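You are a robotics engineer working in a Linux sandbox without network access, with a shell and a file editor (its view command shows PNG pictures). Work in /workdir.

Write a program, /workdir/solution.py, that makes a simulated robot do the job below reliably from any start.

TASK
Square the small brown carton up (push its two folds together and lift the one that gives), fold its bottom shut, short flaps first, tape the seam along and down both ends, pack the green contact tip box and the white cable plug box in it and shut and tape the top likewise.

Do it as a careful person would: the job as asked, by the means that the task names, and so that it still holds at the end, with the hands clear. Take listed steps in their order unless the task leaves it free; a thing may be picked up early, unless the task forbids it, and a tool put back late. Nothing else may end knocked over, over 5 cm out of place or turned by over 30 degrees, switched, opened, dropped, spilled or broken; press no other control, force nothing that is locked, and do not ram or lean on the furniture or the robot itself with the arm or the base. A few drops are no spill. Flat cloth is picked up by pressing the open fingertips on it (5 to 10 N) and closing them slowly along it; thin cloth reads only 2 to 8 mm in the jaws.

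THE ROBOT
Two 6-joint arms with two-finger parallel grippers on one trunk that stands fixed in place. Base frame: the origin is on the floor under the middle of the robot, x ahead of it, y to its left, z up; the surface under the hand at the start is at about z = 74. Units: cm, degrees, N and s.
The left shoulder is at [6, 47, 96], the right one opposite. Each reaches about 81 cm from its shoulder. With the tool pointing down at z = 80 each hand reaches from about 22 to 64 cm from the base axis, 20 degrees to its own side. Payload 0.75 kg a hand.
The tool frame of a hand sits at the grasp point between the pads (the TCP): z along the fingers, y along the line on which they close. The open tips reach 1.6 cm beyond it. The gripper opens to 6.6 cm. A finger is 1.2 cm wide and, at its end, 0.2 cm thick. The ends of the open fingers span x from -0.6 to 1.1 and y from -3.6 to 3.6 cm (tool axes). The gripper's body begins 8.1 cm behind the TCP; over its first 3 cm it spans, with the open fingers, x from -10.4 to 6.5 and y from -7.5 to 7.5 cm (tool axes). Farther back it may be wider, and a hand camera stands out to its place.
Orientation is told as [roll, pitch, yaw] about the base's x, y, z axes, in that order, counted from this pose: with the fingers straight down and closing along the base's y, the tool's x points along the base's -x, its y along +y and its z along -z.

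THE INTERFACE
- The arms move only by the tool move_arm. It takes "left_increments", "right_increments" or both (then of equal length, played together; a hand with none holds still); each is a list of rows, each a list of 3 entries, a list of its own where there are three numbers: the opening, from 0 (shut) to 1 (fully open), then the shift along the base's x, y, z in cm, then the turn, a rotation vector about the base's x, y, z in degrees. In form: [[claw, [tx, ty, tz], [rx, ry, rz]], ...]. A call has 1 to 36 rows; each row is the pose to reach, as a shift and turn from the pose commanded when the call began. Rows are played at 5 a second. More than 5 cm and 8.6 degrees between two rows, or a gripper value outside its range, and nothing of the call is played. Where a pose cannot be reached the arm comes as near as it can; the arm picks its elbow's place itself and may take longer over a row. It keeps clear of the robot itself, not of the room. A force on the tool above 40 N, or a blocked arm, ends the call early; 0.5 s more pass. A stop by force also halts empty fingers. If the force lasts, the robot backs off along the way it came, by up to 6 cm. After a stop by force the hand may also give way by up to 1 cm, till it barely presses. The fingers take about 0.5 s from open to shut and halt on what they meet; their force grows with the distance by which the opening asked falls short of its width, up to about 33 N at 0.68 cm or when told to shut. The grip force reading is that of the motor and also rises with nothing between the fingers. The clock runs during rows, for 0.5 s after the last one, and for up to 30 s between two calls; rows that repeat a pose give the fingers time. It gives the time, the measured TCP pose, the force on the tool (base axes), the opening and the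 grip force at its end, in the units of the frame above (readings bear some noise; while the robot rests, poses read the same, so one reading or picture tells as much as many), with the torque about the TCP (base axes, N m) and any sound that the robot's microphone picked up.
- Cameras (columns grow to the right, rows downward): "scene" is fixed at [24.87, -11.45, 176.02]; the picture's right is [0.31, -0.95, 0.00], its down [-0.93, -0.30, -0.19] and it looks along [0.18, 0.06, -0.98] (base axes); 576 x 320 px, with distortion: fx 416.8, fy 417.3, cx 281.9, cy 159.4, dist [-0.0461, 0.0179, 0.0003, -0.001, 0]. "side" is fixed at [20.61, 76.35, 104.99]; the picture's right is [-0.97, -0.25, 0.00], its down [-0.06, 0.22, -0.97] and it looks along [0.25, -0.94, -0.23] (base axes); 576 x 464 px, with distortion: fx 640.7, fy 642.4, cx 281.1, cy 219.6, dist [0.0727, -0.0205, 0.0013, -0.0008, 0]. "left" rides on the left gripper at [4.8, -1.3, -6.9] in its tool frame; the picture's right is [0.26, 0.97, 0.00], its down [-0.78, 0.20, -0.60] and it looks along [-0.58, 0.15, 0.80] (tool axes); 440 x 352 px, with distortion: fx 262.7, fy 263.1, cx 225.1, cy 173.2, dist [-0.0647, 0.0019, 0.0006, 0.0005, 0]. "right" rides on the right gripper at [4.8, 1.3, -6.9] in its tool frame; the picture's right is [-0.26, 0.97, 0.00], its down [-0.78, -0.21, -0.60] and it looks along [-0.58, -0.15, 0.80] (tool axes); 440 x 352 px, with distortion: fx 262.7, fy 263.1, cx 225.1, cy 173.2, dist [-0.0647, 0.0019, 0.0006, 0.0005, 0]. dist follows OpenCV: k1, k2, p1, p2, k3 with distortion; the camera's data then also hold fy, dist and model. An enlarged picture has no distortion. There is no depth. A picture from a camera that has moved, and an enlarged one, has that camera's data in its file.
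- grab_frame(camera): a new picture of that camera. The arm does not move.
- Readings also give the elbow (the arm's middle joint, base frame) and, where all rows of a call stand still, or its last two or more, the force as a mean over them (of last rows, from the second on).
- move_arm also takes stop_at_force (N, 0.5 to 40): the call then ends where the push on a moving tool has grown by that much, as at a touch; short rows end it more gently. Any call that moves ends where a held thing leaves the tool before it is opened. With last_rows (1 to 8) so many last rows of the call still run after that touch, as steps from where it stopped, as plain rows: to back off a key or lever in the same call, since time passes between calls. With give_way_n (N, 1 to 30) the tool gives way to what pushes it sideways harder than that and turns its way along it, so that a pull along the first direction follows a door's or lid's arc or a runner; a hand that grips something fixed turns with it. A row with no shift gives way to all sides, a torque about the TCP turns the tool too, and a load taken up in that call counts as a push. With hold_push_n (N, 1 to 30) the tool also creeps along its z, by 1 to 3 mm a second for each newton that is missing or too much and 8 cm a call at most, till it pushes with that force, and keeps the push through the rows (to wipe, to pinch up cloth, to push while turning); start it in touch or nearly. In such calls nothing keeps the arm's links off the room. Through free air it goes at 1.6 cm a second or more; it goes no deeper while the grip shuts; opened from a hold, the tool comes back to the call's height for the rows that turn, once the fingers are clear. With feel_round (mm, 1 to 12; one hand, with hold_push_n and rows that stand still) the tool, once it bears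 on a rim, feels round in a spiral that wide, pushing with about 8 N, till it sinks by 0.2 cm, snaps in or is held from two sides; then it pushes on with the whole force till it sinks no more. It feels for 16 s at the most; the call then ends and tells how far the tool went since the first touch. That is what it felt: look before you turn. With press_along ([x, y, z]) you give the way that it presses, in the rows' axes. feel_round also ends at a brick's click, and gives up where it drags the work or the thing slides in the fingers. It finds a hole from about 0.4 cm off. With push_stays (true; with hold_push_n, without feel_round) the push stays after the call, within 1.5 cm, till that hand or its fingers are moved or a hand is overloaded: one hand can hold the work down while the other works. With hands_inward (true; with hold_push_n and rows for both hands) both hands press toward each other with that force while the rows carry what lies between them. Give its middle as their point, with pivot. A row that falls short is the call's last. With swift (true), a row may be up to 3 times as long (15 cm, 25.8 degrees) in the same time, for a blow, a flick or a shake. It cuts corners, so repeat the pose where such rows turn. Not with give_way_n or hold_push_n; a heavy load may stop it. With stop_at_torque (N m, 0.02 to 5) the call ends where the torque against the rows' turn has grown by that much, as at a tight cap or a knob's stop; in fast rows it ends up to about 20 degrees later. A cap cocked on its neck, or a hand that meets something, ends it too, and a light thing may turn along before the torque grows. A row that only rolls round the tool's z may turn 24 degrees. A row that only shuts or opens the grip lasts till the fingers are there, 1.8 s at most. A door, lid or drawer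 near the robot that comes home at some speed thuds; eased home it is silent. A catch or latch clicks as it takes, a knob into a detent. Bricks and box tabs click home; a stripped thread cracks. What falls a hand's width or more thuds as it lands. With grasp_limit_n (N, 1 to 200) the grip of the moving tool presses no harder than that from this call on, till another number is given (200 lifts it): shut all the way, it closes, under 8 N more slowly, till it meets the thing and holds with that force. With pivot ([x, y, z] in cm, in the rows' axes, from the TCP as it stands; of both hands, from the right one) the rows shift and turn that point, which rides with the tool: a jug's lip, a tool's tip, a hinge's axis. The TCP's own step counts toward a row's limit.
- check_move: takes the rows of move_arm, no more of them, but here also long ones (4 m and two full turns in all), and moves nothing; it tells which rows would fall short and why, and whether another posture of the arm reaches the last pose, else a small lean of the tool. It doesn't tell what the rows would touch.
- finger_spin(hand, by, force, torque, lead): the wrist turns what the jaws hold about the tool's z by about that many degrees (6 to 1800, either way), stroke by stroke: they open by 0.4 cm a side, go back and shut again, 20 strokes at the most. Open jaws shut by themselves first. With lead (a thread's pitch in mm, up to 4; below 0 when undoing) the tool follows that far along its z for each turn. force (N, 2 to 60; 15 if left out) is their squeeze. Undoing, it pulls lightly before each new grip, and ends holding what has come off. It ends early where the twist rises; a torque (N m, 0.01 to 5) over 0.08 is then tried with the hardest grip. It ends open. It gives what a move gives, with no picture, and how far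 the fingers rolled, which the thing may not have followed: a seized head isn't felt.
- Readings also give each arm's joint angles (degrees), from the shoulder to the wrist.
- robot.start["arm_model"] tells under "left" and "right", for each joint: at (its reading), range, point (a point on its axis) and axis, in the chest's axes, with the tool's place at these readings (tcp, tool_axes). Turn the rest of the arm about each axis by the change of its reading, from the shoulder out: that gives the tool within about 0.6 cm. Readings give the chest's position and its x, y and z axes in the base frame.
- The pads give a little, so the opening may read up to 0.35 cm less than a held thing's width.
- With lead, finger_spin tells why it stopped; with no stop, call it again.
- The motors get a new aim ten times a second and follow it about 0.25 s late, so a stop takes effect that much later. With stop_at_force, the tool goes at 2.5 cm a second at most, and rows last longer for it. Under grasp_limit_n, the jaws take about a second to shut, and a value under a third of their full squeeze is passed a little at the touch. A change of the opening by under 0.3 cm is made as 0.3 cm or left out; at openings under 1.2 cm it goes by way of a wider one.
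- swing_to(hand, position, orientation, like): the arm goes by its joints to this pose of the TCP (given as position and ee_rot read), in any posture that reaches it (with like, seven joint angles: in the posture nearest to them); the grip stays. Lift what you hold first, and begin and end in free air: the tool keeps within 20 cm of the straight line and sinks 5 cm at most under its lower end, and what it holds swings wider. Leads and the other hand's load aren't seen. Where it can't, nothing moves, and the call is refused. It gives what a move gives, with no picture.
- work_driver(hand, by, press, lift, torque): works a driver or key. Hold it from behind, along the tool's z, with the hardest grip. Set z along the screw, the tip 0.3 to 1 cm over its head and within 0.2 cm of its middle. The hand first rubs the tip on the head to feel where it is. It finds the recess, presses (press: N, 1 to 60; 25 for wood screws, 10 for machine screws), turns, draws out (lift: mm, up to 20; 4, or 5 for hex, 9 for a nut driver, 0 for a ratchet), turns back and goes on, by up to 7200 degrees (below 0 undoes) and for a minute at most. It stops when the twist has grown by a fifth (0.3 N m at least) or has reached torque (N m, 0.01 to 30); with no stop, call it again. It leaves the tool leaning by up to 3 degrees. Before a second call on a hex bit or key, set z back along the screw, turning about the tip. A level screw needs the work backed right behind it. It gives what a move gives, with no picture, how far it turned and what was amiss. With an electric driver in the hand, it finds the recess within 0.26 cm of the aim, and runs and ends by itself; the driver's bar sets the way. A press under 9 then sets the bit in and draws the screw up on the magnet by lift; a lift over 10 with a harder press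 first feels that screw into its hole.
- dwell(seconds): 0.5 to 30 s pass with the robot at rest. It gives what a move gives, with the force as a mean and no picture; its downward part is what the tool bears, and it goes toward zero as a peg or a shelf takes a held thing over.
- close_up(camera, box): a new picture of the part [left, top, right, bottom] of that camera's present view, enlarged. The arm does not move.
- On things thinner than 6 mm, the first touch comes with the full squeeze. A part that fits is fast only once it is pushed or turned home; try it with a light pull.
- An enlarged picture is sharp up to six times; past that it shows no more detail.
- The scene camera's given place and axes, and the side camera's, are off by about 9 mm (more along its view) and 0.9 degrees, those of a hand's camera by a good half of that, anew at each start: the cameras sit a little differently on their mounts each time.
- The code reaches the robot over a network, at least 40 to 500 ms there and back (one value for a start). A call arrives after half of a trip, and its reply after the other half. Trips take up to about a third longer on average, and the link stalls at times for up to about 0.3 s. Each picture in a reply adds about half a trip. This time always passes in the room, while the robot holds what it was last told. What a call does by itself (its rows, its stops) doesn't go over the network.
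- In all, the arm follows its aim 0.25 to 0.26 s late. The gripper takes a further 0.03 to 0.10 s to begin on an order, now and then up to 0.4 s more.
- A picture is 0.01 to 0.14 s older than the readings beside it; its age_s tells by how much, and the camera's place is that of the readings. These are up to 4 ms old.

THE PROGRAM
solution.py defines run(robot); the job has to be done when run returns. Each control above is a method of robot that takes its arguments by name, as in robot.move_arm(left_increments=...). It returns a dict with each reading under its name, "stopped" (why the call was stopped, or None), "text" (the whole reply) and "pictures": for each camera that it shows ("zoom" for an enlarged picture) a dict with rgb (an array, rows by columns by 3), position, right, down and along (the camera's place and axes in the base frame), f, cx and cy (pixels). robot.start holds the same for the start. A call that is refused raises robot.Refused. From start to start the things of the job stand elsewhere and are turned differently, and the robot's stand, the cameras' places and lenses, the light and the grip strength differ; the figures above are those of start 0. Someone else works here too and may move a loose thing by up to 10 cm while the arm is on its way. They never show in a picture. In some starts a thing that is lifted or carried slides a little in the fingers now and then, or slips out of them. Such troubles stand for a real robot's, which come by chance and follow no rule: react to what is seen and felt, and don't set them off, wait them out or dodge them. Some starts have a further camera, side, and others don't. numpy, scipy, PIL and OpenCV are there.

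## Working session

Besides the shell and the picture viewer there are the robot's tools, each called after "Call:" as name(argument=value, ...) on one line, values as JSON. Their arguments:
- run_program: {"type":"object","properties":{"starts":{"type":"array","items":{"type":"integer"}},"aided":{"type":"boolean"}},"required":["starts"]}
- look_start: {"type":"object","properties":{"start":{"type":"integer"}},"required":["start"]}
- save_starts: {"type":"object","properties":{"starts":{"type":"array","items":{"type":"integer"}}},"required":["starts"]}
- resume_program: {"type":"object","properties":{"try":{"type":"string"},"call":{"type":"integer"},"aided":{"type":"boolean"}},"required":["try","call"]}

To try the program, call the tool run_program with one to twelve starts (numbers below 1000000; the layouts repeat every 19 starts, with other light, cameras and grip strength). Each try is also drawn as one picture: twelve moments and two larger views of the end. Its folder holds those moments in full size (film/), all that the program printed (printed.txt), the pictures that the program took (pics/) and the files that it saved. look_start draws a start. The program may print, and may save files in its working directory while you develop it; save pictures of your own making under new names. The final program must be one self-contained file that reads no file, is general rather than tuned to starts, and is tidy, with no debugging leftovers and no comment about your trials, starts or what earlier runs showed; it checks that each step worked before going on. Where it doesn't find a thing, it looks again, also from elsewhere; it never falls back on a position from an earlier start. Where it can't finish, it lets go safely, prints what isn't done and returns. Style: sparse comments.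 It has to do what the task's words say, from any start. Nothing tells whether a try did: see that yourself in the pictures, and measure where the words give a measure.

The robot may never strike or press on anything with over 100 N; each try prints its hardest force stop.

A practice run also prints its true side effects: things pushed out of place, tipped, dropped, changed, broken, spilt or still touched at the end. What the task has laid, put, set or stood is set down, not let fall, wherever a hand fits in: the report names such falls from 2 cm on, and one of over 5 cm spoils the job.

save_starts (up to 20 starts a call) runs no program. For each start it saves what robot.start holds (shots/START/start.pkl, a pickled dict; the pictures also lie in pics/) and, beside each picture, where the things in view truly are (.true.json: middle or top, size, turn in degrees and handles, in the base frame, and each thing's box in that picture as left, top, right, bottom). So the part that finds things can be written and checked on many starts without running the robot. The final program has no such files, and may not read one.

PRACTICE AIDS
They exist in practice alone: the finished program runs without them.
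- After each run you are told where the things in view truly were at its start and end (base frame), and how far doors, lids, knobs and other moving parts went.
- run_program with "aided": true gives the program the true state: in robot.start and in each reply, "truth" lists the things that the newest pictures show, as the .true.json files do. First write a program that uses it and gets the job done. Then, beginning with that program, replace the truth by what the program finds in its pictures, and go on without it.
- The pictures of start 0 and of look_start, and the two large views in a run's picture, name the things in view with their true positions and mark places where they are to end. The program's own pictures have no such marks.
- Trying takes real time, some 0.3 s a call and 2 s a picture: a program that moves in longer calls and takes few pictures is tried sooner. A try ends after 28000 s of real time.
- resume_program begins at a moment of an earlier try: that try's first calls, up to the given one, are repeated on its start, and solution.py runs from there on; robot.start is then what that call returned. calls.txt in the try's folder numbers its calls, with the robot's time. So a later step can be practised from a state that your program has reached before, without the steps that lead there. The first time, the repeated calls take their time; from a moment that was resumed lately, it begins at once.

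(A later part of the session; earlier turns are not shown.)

```bash
cd /workdir && ls && wc -l src/*.py && cat src/a_geom.py src/b_arm.py
```

```text
__pycache__
dev
m1.png
m2.png
pics
runs
shots
solution.py
src
start0
   95 src/a_geom.py
  238 src/b_arm.py
  337 src/c_eye.py
  334 src/d_job.py
   89 src/dev_head.py
 1093 total
"""Erect a flat carton, shut and tape its bottom, pack two boxes in it, shut and tape its top.

Units are cm, degrees and N, in the robot's base frame.
"""
from collections import namedtuple
from copy import copy
from functools import cached_property

import cv2
import numpy as np
from scipy.optimize import least_squares, minimize
from scipy.spatial.transform import Rotation

X, Y, Z = np.eye(3)
DOWN = np.diag([-1.0, 1.0, -1.0])
TABLE = 74.0
PLATFORM_FRONT, PLATFORM_TOP = 18.0, 83.3
TIP, OPEN = 1.6, 6.6
BOARD = 0.35

Pose = namedtuple("Pose", "p R opening q", defaults=[None, None])


class Trouble(Exception):
    """A step did not work."""


def vec(*values):
    return np.array(values, float)


def unit(v):
    return np.asarray(v, float) / np.linalg.norm(v)


def sin(angle):
    return np.sin(np.radians(angle))


def cos(angle):
    return np.cos(np.radians(angle))


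def wrap(angle, period=360):
    return (angle + period / 2) % period - period / 2


def heading(angle):
    return vec(cos(angle), sin(angle), 0)


def bearing(v):
    return np.degrees(np.arctan2(v[1], v[0]))


def rot(axis, angle):
    return cv2.Rodrigues(unit(axis) * np.radians(angle))[0]


def from_rotvec(v):
    return cv2.Rodrigues(np.radians(np.asarray(v, float)))[0]


def to_rotvec(R):
    return np.degrees(Rotation.from_matrix(R).as_rotvec())


def aim(azimuth, lean, roll=0):
    """Fingers leaning from straight down toward azimuth; at roll 0 the bracket is on that side."""
    return rot(Z, azimuth) @ rot(Y, -lean) @ DOWN @ rot(Z, roll)


def by_tip(tip, R, opening=None):
    return Pose(tip - TIP * R[:, 2], R, opening)


def shifted(pose, shift, opening=None):
    return Pose(pose.p + shift, pose.R, opening)


def backed(pose, distance, opening=None):
    return shifted(pose, -distance * pose.R[:, 2], opening)


def steps_between(a, b, speed, turn):
    most = max(np.linalg.norm(b.p - a.p) / speed, np.linalg.norm(to_rotvec(b.R @ a.R.T)) / turn)
    return max(1, int(np.ceil(most - 1e-6)))


def between(a, b, steps):
    turn = to_rotvec(b.R @ a.R.T)
    return [Pose(a.p + (b.p - a.p) * t, from_rotvec(turn * t) @ a.R, b.opening)
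            for t in np.arange(1, steps) / steps] + [b]


# ---------------------------------------------------------------- arms

LIMITS = vec([-175, 175], [-104, 70], [2, 178], [-175, 175], [-105, 126], [-175, 175])
UPPER_ARM, FOREARM, WRIST = vec(5.955, 0, 30), 30.0, 20.0
FLANGE = rot(Y, -90) @ DOWN
FRICTION = vec(0.25, 0.95, 0.62, 0.37, 0.42, 0.37)  # degrees that a moving joint trails by
COMPLIANCE = vec(0.31, 0.55, 0.3, 0.78, 0.5, 1.5)  # degrees per N m
SAG = (3.8 * Z, vec(0, 0, -12))
# Outline of the gripper in its tool frame: tips, rail, camera, bracket, motor.
OUTLINE = vec([0, 3.6, 1.6], [0, -3.6, 1.6], [0, 7.5, -8.5], [0, -7.5, -8.5], [0, 7.5, -11],
              [0, -7.5, -11], [6.5, 0, -7], [-10.4, 0, -8.5], [-10.4, 0, -13], [3, 0, -20], [-3, 0, -20])


class Hand:
    """One arm. Poses and joints are the true ones; only `reading` and `command` are the motors'."""

    def __init__(self, name, readings):
        self.name = name
        self.side = 1 if name == "right" else -1
        self.shoulder = vec(*readings["chest position"]) + readings["arm_model"][name]["point"][1]
        self.offsets, self.bias = np.zeros(6), np.zeros(6)
        self.opening = OPEN
        self.load = None
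        self.read(readings)
        self.command = self.reading
        self.restart()

    def read(self, readings):
        turn = Rotation.from_euler("xyz", readings[self.name + "_ee_rot"], degrees=True)
        self.reading = Pose(vec(*readings[self.name + "_position"]), turn.as_matrix() @ DOWN)
        self.motors = np.delete(vec(*readings[self.name + "_joint angles"]), 2)
        self.width = readings[self.name + "_grip_width"]

    @property
    def at(self):
        return self.pose_of(self.motors + self.offsets)

    def restart(self):
        """Plan the next move from where the hand is, not from where it was meant to be."""
        self.goal, self.q = self.at, self.motors + self.offsets
        asked = self.solve(self.command, self.motors)
        lag = 0 if asked is None else asked - self.motors - self.bias - self.give(self.q)
        self.lag = np.clip(lag / FRICTION, -1, 1)

    def chain(self, q):
        base = rot(Z, self.side * q[0])
        elbow = self.shoulder + base @ rot(Y, q[1]) @ UPPER_ARM
        forearm = base @ rot(Y, q[1] + q[2] - 90)
        wrist = elbow + FOREARM * forearm[:, 0]
        rolled = forearm @ rot(X, self.side * q[3])
        R = rolled @ rot(Y, q[4]) @ rot(X, self.side * q[5]) @ FLANGE
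        axes = [self.side * Z, base[:, 1], base[:, 1], self.side * forearm[:, 0], rolled[:, 1], self.side * R[:, 2]]
        points = [self.shoulder, self.shoulder, elbow, wrist, wrist, wrist]
        return Pose(wrist + WRIST * R[:, 2], R), np.array(axes), np.array(points)

    def pose_of(self, q):
        return self.chain(q)[0]

    def stretch(self, pose):
        return np.linalg.norm(pose.p - WRIST * pose.R[:, 2] - self.shoulder)

    def postures(self, pose):
        """The joints for a pose, with the wrist bent one way and the other."""
        d = pose.p - WRIST * pose.R[:, 2] - self.shoulder
        length, upper = np.linalg.norm(d), np.linalg.norm(UPPER_ARM)
        if length > upper + FOREARM - 0.05:
            return []
        rise = np.arctan2(d[2], np.hypot(d[0], d[1]))
        up = rise + np.arccos((upper ** 2 + length ** 2 - FOREARM ** 2) / (2 * upper * length))
        down = rise - np.arccos((FOREARM ** 2 + length ** 2 - upper ** 2) / (2 * FOREARM * length))
        q2 = 90 - np.degrees(up + np.arctan2(UPPER_ARM[0], UPPER_ARM[2]))
        q3 = 90 - np.degrees(down) - q2
        M = (rot(Z, bearing(d)) @ rot(Y, q2 + q3 - 90)).T @ pose.R @ FLANGE.T
        q5 = np.degrees(np.arccos(np.clip(M[0, 0], -1, 1)))
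        q1, q4, q6 = self.side * vec(bearing(d), bearing([-M[2, 0], M[1, 0]]), bearing([M[0, 2], M[0, 1]]))
        return [vec(q1, q2, q3, q4, q5, q6), vec(q1, q2, q3, wrap(q4 + 180), -q5, wrap(q6 + 180))]

    def solve(self, pose, near):
        options = [near + wrap(q - near) for q in self.postures(pose)]
        return min(options, key=lambda q: np.abs(q - near).sum(), default=None)

    def plan(self, path):
        """The posture to begin a path in, and how far it then keeps from limits and the straight wrist."""
        poses = [path[0]] + [p for a, b in zip(path, path[1:]) for p in between(a, b, steps_between(a, b, 3, 6))]
        reach = 8 * (60.3 - max(map(self.stretch, poses)))
        if reach < 0:
            return reach, None
        options = []
        for first in self.postures(path[0]):
            worst, q = min(reach, 25), first
            for pose in poses:
                q = self.solve(pose, q)
                worst = min(worst, (q - LIMITS[:, 0]).min(), (LIMITS[:, 1] - q).min(), 1.5 * (abs(q[4]) - 6))
            options.append((worst, first))
        return max(options, key=lambda option: min(option[0], 15) - np.abs(option[1] - self.q).max() / 40)

    def choose(self, paths, enough=10):
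        """The first of the paths that suits the arm well, or else the one that suits it best."""
        best, best_margin = None, 0
        for path in paths:
            margin = self.plan(path)[0]
            if margin > enough:
                return path
            if margin > best_margin:
                best, best_margin = path, margin
        if best is None:
            raise Trouble(f"the {self.name} hand cannot reach its work")
        return best

    def lowest(self, pose):
        return pose.p[2] + (OUTLINE @ pose.R[2]).min()

    def raised(self, pose, floor):
        """The pose lifted clear of a height, and drawn in if that overstretches the arm."""
        pose = shifted(pose, max(floor - self.lowest(pose), 0) * Z)
        while self.stretch(pose) > 60.2:
            pose = shifted(pose, unit((self.shoulder - pose.p + WRIST * pose.R[:, 2]) * vec(1, 1, 0)) / 2)
        return pose

    def route(self, pose, q, floor):
        """Up to the floor, over by the joints, and down to the pose."""
        up = self.raised(self.goal, floor)
        first, last = self.solve(up, self.q), self.solve(self.raised(pose, floor), q)
        over = np.linspace(first, last, int(np.abs((last - first) * vec(1, 1, 1, 0.8, 0.8, 0.6)).max() / 3.5) + 2)
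        for joints in over[1:-1]:
            while self.lowest(self.pose_of(joints)) < floor - 1:
                joints[1] -= 0.5
        return [up] + [self.pose_of(joints)._replace(opening=pose.opening, q=joints) for joints in over[1:]] + [pose]

    def torques(self, q, force, point):
        pose, axes, points = self.chain(q)
        return (np.cross(pose.p + pose.R @ point - points, force) * axes).sum(axis=1) / 100

    def give(self, q, push=None):
        loads = [load for load in (SAG, self.load, push) if load is not None]
        return COMPLIANCE * sum(self.torques(q, *load) for load in loads)

    def advance(self, pose, push):
        """Take the pose as the goal; returns the command that allows for the joints' friction and give."""
        q = self.solve(pose, self.q) if pose.q is None else pose.q
        if q is None:
            raise Trouble(f"the {self.name} hand cannot reach {np.round(pose.p)}")
        self.lag = np.clip(self.lag + (q - self.q) / 0.12, -1, 1)
        self.goal, self.q = Pose(pose.p, pose.R), q
        if pose.opening is not None:
            self.opening = pose.opening
        asked = q - self.offsets + self.bias + FRICTION * self.lag + self.give(q, push)
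        return self.pose_of(asked)._replace(opening=self.opening)


class Arms:
    def __init__(self, robot):
        self.robot = robot
        self.left, self.right = Hand("left", robot.start), Hand("right", robot.start)
        self.heard = ""

    def call(self, control, **arguments):
        reply = getattr(self.robot, control)(**arguments)
        self.left.read(reply)
        self.right.read(reply)
        self.heard += " ".join(line for line in reply["text"].splitlines() if line.startswith("heard"))
        return reply

    def move(self, paths, speed=2.5, turn=5.5, push=None, **options):
        """Lead hands through their lists of poses in step. Returns why it was stopped, if it was."""
        paths = {hand: [path] if isinstance(path, Pose) else path for hand, path in paths.items()}
        rows = {hand: [hand.command] for hand in paths}
        for index in range(max(map(len, paths.values()))):
            targets = {hand: path[min(index, len(path) - 1)] for hand, path in paths.items()}
            steps = max(steps_between(hand.goal, target, speed, turn) for hand, target in targets.items())
            legs = {hand: between(hand.goal, target, steps) for hand, target in targets.items()}
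            for step in range(steps):
                commands = {hand: hand.advance(leg[step], (push or {}).get(hand)) for hand, leg in legs.items()}
                parts = max(steps_between(rows[hand][-1], row, 4.8, 8.3) for hand, row in commands.items())
                for hand, row in commands.items():
                    rows[hand] += between(rows[hand][-1], row, parts)
        for first in range(1, len(next(iter(rows.values()))), 36):
            for hand in paths:
                chunk = rows[hand][first:first + 36]
                options[hand.name + "_increments"] = [
                    [row.opening / OPEN, (row.p - hand.command.p).tolist(), to_rotvec(row.R @ hand.command.R.T).tolist()]
                    for row in chunk]
                hand.command = chunk[-1]
            reply = self.call("move_arm", **options)
            stopped = reply["stopped"] or ("out of reach" if "out of reach" in reply["text"] else None)
            if stopped:
                for hand in paths:
                    hand.command = hand.reading
                    hand.restart()
                return stopped
        return None

    def press(self, poses, push, speed=1.2):
        """Move to poses in touch with something, which the robot may mistake for a hold that is lost."""
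        for _ in range(4):
            stopped = self.move({hand: [pose] * 2 for hand, pose in poses.items()}, speed, push=push)
            if not stopped or "left the tool" not in stopped:
                break
        return stopped

    def settle(self, *hands, within=0.2):
        """Work off what the hands miss their goals by. For free air only."""
        for _ in range(2):
            off = [hand for hand in hands if np.linalg.norm(hand.at.p - hand.goal.p) > within]
            if not off:
                return
            for hand in off:
                miss = np.clip(hand.q - hand.motors - hand.offsets, -1.5, 1.5)
                hand.bias, hand.q = hand.bias + miss, hand.q - miss
            self.move({hand: [hand.goal] * 2 for hand in off})

    def grip(self, hand, opening):
        self.move({hand: [hand.goal._replace(opening=opening)] * 4})
        return hand.width

    def swing(self, hand, q):
        """Go by the robot's own joint move, after which the commanded pose is known exactly."""
        pose = hand.pose_of(q - hand.offsets + hand.give(q))
        angles = Rotation.from_matrix(pose.R @ DOWN.T).as_euler("xyz", degrees=True)
        reply = self.call("swing_to", hand=hand.name, position=pose.p.tolist(), orientation=angles.tolist(),
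                          like=np.insert(q - hand.offsets, 2, 0).tolist())
        hand.command = hand.reading if reply["stopped"] else pose
        hand.restart()

    def travel(self, paths, floor, speed=4.0):
        """Bring hands to the beginning of their paths, in postures that suit all of the path."""
        routes = {}
        for hand, path in paths.items():
            path = [path] if isinstance(path, Pose) else path
            q = hand.plan(path)[1]
            if q is None:
                raise Trouble(f"the {hand.name} hand cannot reach {np.round(path[0].p)}")
            routes[hand], hand.bias = hand.route(path[0], q, floor), np.zeros(6)
        stopped = self.move(routes, speed, 7.5)
        if stopped:
            raise Trouble("stopped on the way: " + stopped)
```

```bash
cd /workdir && cat src/d_job.py && cat dev/build.sh && cat dev/dev_head.py 2>/dev/null || ls dev
```

```text
# ---------------------------------------------------------------- the job

BOXES = (WHITE_BOX, GREEN_BOX)
YAWS = {FLAT: range(-130, -49, 4), GREEN_BOX: range(-90, 90, 9), WHITE_BOX: range(-90, 90, 9), GUN: range(-60, 61, 6),
        UPTURNED: range(-140, 40, 5), UPRIGHT: range(-140, 40, 5)}
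SHAPES = {FLAT: [(88,), (55,), (25,), (2,)]}
# Hand-camera views for calibration: azimuth from the arm's own, lean, roll, distance.
SURVEY = {"left": [(-60, 55, -120, 34), (-50, 45, 165, 34), (-20, 35, -75, 34), (0, 15, -60, 28), (50, 25, 0, 34), (20, 55, -135, 34)],
          "right": [(-90, 45, -135, 34), (-30, 50, -120, 34), (-60, 0, -150, 28), (90, 45, 120, 34), (30, 55, 165, 34), (10, 40, -150, 28)]}


def looking(point, R, distance):
    """Pose from which the hand's camera sees the point between the open fingers."""
    return Pose(point - R @ (distance * vec(-0.42, 0, 0.9) + vec(4.8, 0, -6.9)), R, OPEN)


class Job:
    def __init__(self, robot):
        self.arms = Arms(robot)
        self.eyes = Eyes(self.arms)
        self.left, self.right = self.arms.left, self.arms.right
        self.places = {}
        self.floor = 95

    # ------------------------------------------------------------ looking about

    def rest(self, *hands):
        self.arms.travel({hand: Pose(vec(24, -55 * hand.side, 110), aim(0, 10), OPEN) for hand in hands}, self.floor)

    def search(self, thing):
        """Find a thing anywhere on the table: from overhead, then with the hands' cameras."""
        last = self.places.get(thing)
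        hints = [last] + [vec(*last[:3], *angles) for angles in (() if last is None else SHAPES.get(thing, ()))]
        hand, view = self.left if thing in BOXES else self.right, self.eyes.view("scene")
        for ahead, aside in ((42, 0), (45, 20), (42, -15), (45, 40), (None, None)):
            for hint in hints:
                guess = spot(view, thing, YAWS[thing], hint)
                if guess is not None:
                    place = self.eyes.locate(thing, guess, [view, self.eyes.place(self.eyes.shoot_round(thing.at(guess)))])
                    if place is not None:
                        return place
            if ahead is None:
                raise Trouble(f"cannot find the {thing.name}")
            point = vec(ahead, hand.shoulder[1] + aside * hand.side, TABLE)
            self.arms.travel({hand: looking(point, aim(bearing(point - hand.shoulder), 10), 46)}, self.floor)
            view = self.eyes.view(hand.name)

    def glance(self, thing, *hands):
        """Bring a thing's place up to date without moving. False if it is not seen near its last place."""
        views = [self.eyes.view(hand.name) for hand in hands]
        place = self.eyes.locate(thing, self.places[thing], views) if views else None
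        if place is None:
            views.append(self.eyes.place(self.eyes.shoot_round(thing.at(self.places[thing]))))
            place = self.eyes.locate(thing, self.places[thing], views)
        if place is not None:
            self.places[thing] = place
        return place is not None

    def look(self, thing, *hands):
        if not self.glance(thing, *hands):
            self.rest(self.left, self.right)
            self.places[thing] = self.search(thing)

    def approach(self, thing, plan, floor):
        """Bring hands to the start of the paths that plan() gives, with the thing still where they expect it."""
        trusted = False
        for _ in range(5):
            last, paths = self.places[thing].copy(), plan()
            self.arms.travel(paths, floor)
            seen = self.glance(thing, *paths)
            if not seen and not trusted:
                self.rest(self.left, self.right)
                self.places[thing] = self.search(thing)
            stayed = np.linalg.norm((self.places[thing] - last)[:2]) < 1.5 and abs(self.places[thing][2] - last[2]) < 6
            if stayed and (seen or trusted):
                return
            trusted = stayed
        raise Trouble(f"the {thing.name} does not stay in place")

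    def survey(self):
        for hand in (self.left, self.right):
            self.arms.swing(hand, hand.solve(shifted(hand.goal, 3 * Z), hand.q))
        self.rest(self.left, self.right)
        for _ in range(3):
            self.places = {thing: self.search(thing) for thing in (FLAT, *BOXES)}
            if self.calibrate():
                break
        else:
            raise Trouble("the hands' cameras do not agree with the overhead one")
        self.places[GUN] = self.search(GUN)
        self.rest(self.left, self.right)
        self.lay_out()

    def calibrate(self):
        shots = [self.eyes.shoot_round(thing.at(place)) for thing, place in self.places.items()]
        flat, along = on_table(self.places[FLAT]), heading(self.places[FLAT][2])
        middles = {self.left: (flat - 12 * along + sum(on_table(self.places[box]) for box in BOXES)) / 3,
                   self.right: flat + 8.5 * along}
        for hand, middle in middles.items():
            for azimuth, lean, roll, distance in SURVEY[hand.name]:
                R = aim(bearing(middle - hand.shoulder) + hand.side * azimuth, lean, hand.side * roll)
                pose = hand.raised(looking(middle, R, distance), 88)
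                if hand.plan([pose])[0] > 3:
                    self.arms.travel({hand: pose}, 88)
                    shots.append(self.eyes.shoot(hand.name))
            self.rest(hand)
        agreed = self.eyes.calibrate(shots, self.places)
        self.left.restart()
        self.right.restart()
        return agreed

    def lay_out(self):
        """Choose where on the table each stage of the work is done."""
        view = self.eyes.view("scene")
        colours = view.from_above(TABLE)
        taken = view.fill([solid for thing in (FLAT, *BOXES) for solid in thing.at(self.places[thing])])
        covered = cv2.dilate(sample(taken.astype(np.uint8), view.project(MAP + TABLE * Z)), np.ones((7, 7), np.uint8)) > 0
        top = blobs(closed(colours.blue | covered, 7), 7)[0]
        middle = top[:, (MAP[0, :, 1] > -45) & (MAP[0, :, 1] < 25)]
        self.edge = np.percentile(MAP[middle.argmax(axis=0), 0, 0][middle.any(axis=0)], 30)
        self.free = (top | colours.white) & (MAP[..., 0] > self.edge + 1) & (MAP[..., 0] < self.edge + 34)

        x = max(42, self.edge + 12)
        gun_side = np.vstack(GUN.at(self.places[GUN]))[:, 1].max()
        in_reach = self.left.shoulder[1] - 5.6 - np.sqrt(57 ** 2 - (x - self.left.shoulder[0]) ** 2)
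        self.flat_place = vec(x, max(gun_side + 54, in_reach) - 12, -90)
        x = max(39, self.edge + 11)
        self.work_place = vec(x, -10, -52)
        self.pack_place = vec(x, max(-10, self.left.shoulder[1] - np.sqrt(61 ** 2 - (x - self.left.shoulder[0]) ** 2)), -58)

    # ------------------------------------------------------------ moving things about

    def drag(self, hand, thing, plan):
        """Press a fingertip on a thing and slide it; plan() gives the point, its shift and the thing's new place."""
        def paths():
            point, shift, _ = plan()
            away = bearing(point - hand.shoulder)
            return {hand: hand.choose([by_tip(point + offset, aim(away, lean), 0) for offset in (5 * Z, 0, shift)]
                                      for lean in (0, 15, 30, 45, 55))}

        self.approach(thing, paths, 82)
        (point, shift, end), R = plan(), hand.goal.R
        self.arms.move({hand: by_tip(point + Z, R)})
        self.arms.move({hand: by_tip(point, R)}, 0.5, push={hand: (-6 * Z, TIP * Z)})
        self.arms.move({hand: by_tip(point + shift, R)}, 1.5, push={hand: (3 * unit(shift) - 6 * Z, TIP * Z)})
        probe("drag")
        self.arms.move({hand: [by_tip(point + shift + up * Z, R) for up in (0, 6)]})
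        self.places[thing][:3] = end
        self.look(thing, hand)

    def box_grips(self, box, place, leans):
        return [Pose(on_table(place, box.size[2] - 0.9), aim(yaw, lean), OPEN) for lean in leans
                for yaw in sorted((place[2], place[2] + 180), key=lambda yaw: abs(wrap(yaw + 35)))]

    def pick_box(self, box, leans):
        """Take a box by its long sides; returns the grip."""
        hand = self.left
        for _ in range(6):
            def paths():
                return [[shifted(grip, 8 * Z), grip] for grip in self.box_grips(box, self.places[box], leans)]

            def nearer():
                top = on_table(self.places[box], box.size[2])
                shift = 6 * heading(bearing(hand.shoulder - top))
                return top, shift, self.places[box] + shift

            if max(hand.plan(path)[0] for path in paths()) < 4:
                self.drag(hand, box, nearer)
                continue
            self.approach(box, lambda: {hand: hand.choose(paths())}, 82)
            grip = min(self.box_grips(box, self.places[box], leans), key=lambda grip: np.abs(grip.R - hand.goal.R).sum())
            self.arms.move({hand: shifted(grip, 3 * Z)})
            self.arms.settle(hand)
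            self.arms.move({hand: grip}, 1.0)
            if hand.at.p[2] - grip.p[2] < 0.8 and abs(self.arms.grip(hand, 0) - box.size[1]) < 0.5:
                hand.load = (2 * Z, np.zeros(3))
                return grip
            self.arms.grip(hand, OPEN)
            self.arms.move({hand: shifted(grip, 8 * Z)})
        raise Trouble(f"cannot take hold of the {box.name}")

    def room_for(self, box):
        """The nearest place where a box is out of the way and easy to pack from."""
        flat = np.vstack(FLAT.at(self.places[FLAT]) + FLAT.at(self.flat_place))
        squaring = Thing("", "", block((-18, 30), (-14, 14), (0,)), block((-25, 0), (-3.5, 3.5), (0,))).at(self.flat_place)
        working = [drum(17, (0,)) + on_table(self.work_place)] + UPRIGHT.at((*self.pack_place, 0, 0, 0))
        others = [other.at(self.places[other])[0] for other in BOXES if other is not box]
        blocked = ~self.free | footprint([flat] + squaring + working + others, 1.0)
        x, y, yaw = self.places[box]
        moves = np.hypot(MAP[..., 0] - x, MAP[..., 1] - y)
        length, width = box.size[:2] / 2
        options = []
        for turned in (yaw, *range(-90, 90, 15)):
            grip = self.box_grips(box, (0, 0, turned), [20])[0]
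            reach = np.linalg.norm(MAP + grip.p - WRIST * grip.R[:, 2] - self.left.shoulder, axis=2)
            needs = Thing("", "", box.solids[0], block((-2, 2), (-width - 1.7, width + 1.7), (0,))).at((0, 0, turned))
            cost = moves + abs(wrap(turned - yaw, 180)) / 20 + 400 * share(blocked, stencil(needs, 0.4)) + 100 * (reach > 58)
            options.append((cost.min(), vec(*MAP.reshape(-1, 3)[cost.argmin()][:2], turned)))
        return min(options, key=lambda option: option[0])[1]

    def clear_boxes(self):
        hand = self.left
        for _ in range(3):
            for box in sorted(BOXES, key=lambda box: -self.places[box][1]):
                room = self.room_for(box)
                if np.linalg.norm(room[:2] - self.places[box][:2]) < 1.5 and abs(wrap(room[2] - self.places[box][2], 180)) < 20:
                    continue
                grip = self.pick_box(box, (0, 15, 25, 35))
                lean = np.degrees(np.arccos(min(-grip.R[2, 2], 1)))
                path = hand.choose([shifted(grip, 6 * Z), shifted(down, 6 * Z), shifted(down, -0.2 * Z)]
                                   for down in self.box_grips(box, self.room_for(box), [lean]))
                self.arms.move({hand: path[:2]})
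                self.arms.move({hand: path[2]}, 1.0)
                hand.load = None
                self.arms.grip(hand, OPEN)
                self.arms.move({hand: path[1]})
                self.places[box] = vec(*path[2].p[:2], bearing(path[2].R[:, 1]) - 90)
                self.look(box, hand)
        self.rest(hand)

    # ------------------------------------------------------------ squaring up

    def slide_flat(self):
        def plan():
            """A flat that is dragged by a point off its middle turns as well."""
            start, end = self.places[FLAT], self.flat_place
            first, last = (on_table(place, 1.1) + 8.6 * heading(place[2]) for place in (start, end))
            shift, turn = last - first, end[2] - start[2]
            lever = 170 * np.radians(turn) * np.cross(shift, Z) / (shift @ shift + 1)
            if abs(turn) > 3 * np.linalg.norm(shift):
                lever = 15 * heading(start[2])
            lever = rot(Z, start[2]) @ np.clip(lever @ rot(Z, start[2]), vec(-15, -6, 0), vec(15, 6, 0))
            return first + lever, shift + rot(Z, turn) @ lever - lever, end

        for _ in range(6):
            if (np.abs(self.places[FLAT][:3] - self.flat_place) < vec(2, 1.5, 5)).all():
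                return
            self.drag(self.right, FLAT, plan)
        raise Trouble("cannot slide the flat carton into place")

    def at_near_fold(self, angle, back=0.0, up=0.0):
        """The left fingertips stand on the table against the lower layer, and lean away as the wall rises."""
        x, y, yaw = self.places[FLAT][:3]
        lean = np.interp(angle, (35, 80), (13, 50))
        corner = on_table((x, y), up + 1.2 * sin(lean)) - (12.07 + back) * heading(yaw)
        return Pose(corner - aim(yaw, lean) @ vec(-0.6, 0, TIP), aim(yaw, lean), 4.0)

    def far_fold(self, angle):
        x, y, yaw = self.places[FLAT][:3]
        return on_table((x, y), 0.7 + 17 * sin(angle)) + (12.4 + 17 * cos(angle)) * heading(yaw)

    def over_far_fold(self, angle, back=0.0, up=0.0):
        """The right fingers overhang the fold, so that they push its upper layer."""
        yaw = self.places[FLAT][2]
        R = aim(yaw + 180, np.interp(angle, (10, 60), (-14, -22)))
        return Pose(self.far_fold(angle) + back * heading(yaw) + (up + 0.3 - angle / 150) * Z - R @ vec(-0.6, 0, 0.8), R, 5.0)

    def round_far_fold(self, angle, back=0.0):
        """One right finger lies behind the fold; the other comes to bear on the top wall."""
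        yaw = self.places[FLAT][2]
        R = aim(yaw + 180, 38, 90)
        depth, opening = (np.interp(angle, (35, 80), ends) for ends in ((1.3, 2.2), (6, 3.6)))
        tip = self.far_fold(angle) - depth * (Z + heading(yaw) / np.tan(np.radians(max(angle, 52))))
        return Pose(tip + R @ vec(0, opening / 2 * np.sign(R[2, 1]), -TIP - back), R, opening)

    def raise_walls(self, far_hand, angles):
        """Push the two folds together and lift the far one. Returns the angle reached."""
        along, reached = heading(self.places[FLAT][2]), self.places[FLAT][3]
        for angle in angles:
            force = np.interp(angle, (2, 10, 30, 50, 90), (6, 11, 12, 9, 5))
            down = np.interp(angle, (0, 75, 92), (0, 4, 11))
            push = {self.left: (0.7 * force * along - 4 * Z, TIP * Z), self.right: (-force * along - down * Z, TIP * Z)}
            stopped = self.arms.press({self.left: self.at_near_fold(angle), self.right: far_hand(angle)}, push)
            probe(f"{angle:.0f} {F()}", True, 'side')
            if stopped or (self.right.at.p - self.right.goal.p) @ along > 1.7:
                break
            reached = angle
        return reached

    def set_stop(self, angle):
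        """Stand the left fingertips just short of the near fold; the carton will slide up to them."""
        self.arms.move({self.left: self.at_near_fold(angle, 0.8, 1)})
        self.arms.settle(self.left)
        self.places[FLAT][:2] -= 0.8 * heading(self.places[FLAT][2])[:2]
        self.arms.move({self.left: [self.at_near_fold(angle)] * 2}, 0.5, push={self.left: (-4 * Z, TIP * Z)})

    def break_open(self):
        left, right, near, far = self.left, self.right, self.at_near_fold, self.over_far_fold
        self.slide_flat()
        self.approach(FLAT, lambda: {left: [near(0, 2, 5), near(0), near(80)], right: [far(0, 3, 5), far(0), far(80)]}, 82)
        self.arms.move({right: far(0, 1.2, 1)})
        self.arms.settle(right)
        self.arms.move({right: far(0, 1.2)}, 0.6)
        self.set_stop(0)
        reached = self.raise_walls(far, (2, 8, 18, 32, 55, 74))
        rest = max(2, reached - 55)
        self.arms.move({right: [far(angle, 0.3) for angle in np.linspace(reached, rest, 4)] + [far(rest, 4, 1), far(rest, 6, 6)]}, 1.2)
        self.arms.move({left: [near(reached, 1, 0.5), near(reached, 4, 6)]})
        self.places[FLAT] = vec(*self.places[FLAT][:3], rest)

    def bend_over(self):
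        """Take the walls well past square, as far as they go; the creases spring back to square."""
        left, right, near, far = self.left, self.right, self.at_near_fold, self.round_far_fold

        def paths():
            angle = self.places[FLAT][3]
            return {left: [near(angle, 4, 5), near(angle), near(90)], right: [far(angle, 7), far(angle), far(90), far(138)]}

        self.approach(FLAT, paths, 82)
        angle, along = self.places[FLAT][3], heading(self.places[FLAT][2])
        self.set_stop(angle)
        self.arms.move({right: far(angle)}, 1.2)
        if self.raise_walls(far, np.linspace(angle + 5, 97, 5)) > 90:
            self.arms.move({left: [near(90, 4, 2), near(90, 17, 5)]})
            for angle, force in ((107, 3.5), (120, 2), (130, 1), (137, 0)):
                self.arms.press({right: far(angle)}, {right: (-10 * Z - force * along, TIP * Z)})
                probe("over" + F(), True, 'side')
            for angle in (120, 100, 90):
                self.arms.press({right: far(angle, 0.8)}, None)
            self.places[FLAT][3] = 88
        self.arms.press({left: backed(left.goal, 3), right: backed(right.goal, 8, OPEN)}, None)

    def square_up(self):
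        self.places[FLAT] = vec(*self.places[FLAT][:3], 2)
        for _ in range(6):
            if self.places[FLAT][3] < 10:
                self.break_open()
            else:
                self.bend_over()
            probe("free", True, 'side')
            self.look(FLAT, self.right)
            if self.places[FLAT][3] > 84:
                return
        raise Trouble("cannot square the carton up")
#!/bin/bash
# build.sh "step step ..." [rundir mark] ; extra dev code in /tmp/extra.py
cd /workdir
{ cat src/[a-z]_*.py src/dev_head.py; [ -f /tmp/extra.py ] && cat /tmp/extra.py
python3 - "$@" <<'P'
import sys,base64,glob
print('STEPS =',sys.argv[1].split())
if len(sys.argv)>2:
    d=glob.glob('runs/'+sys.argv[2])[0]; print('STATE =',base64.b64encode(open(f'{d}/state_{sys.argv[3]}.bin','rb').read()))
    sys.stderr.write(f"resume {d} call {[l for l in open(d+'/log.txt') if l.startswith('MARK '+sys.argv[3]+' ')][-1].split()[2]}\n")
else: print('STATE = None')
P
} > solution.py; python3 -m py_compile solution.py
if [ -z "$NOMOCK" ]; then st=${ST:-$(echo "${2:-start0}" | sed 's/.*start//')}; python3 dev/mock.py $((st%19)) 2>&1 | grep -v "^  \|^MARK\|^$" | cut -c1-200 | awk '!/^MOCK/ || n++<3' | tail -15; fi
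build.sh
cal.py
dq.py
env.py
k.py
last.sh
lay.py
lib0.py
lib1.py
mk.sh
mock.py
mont.py
off.py
```

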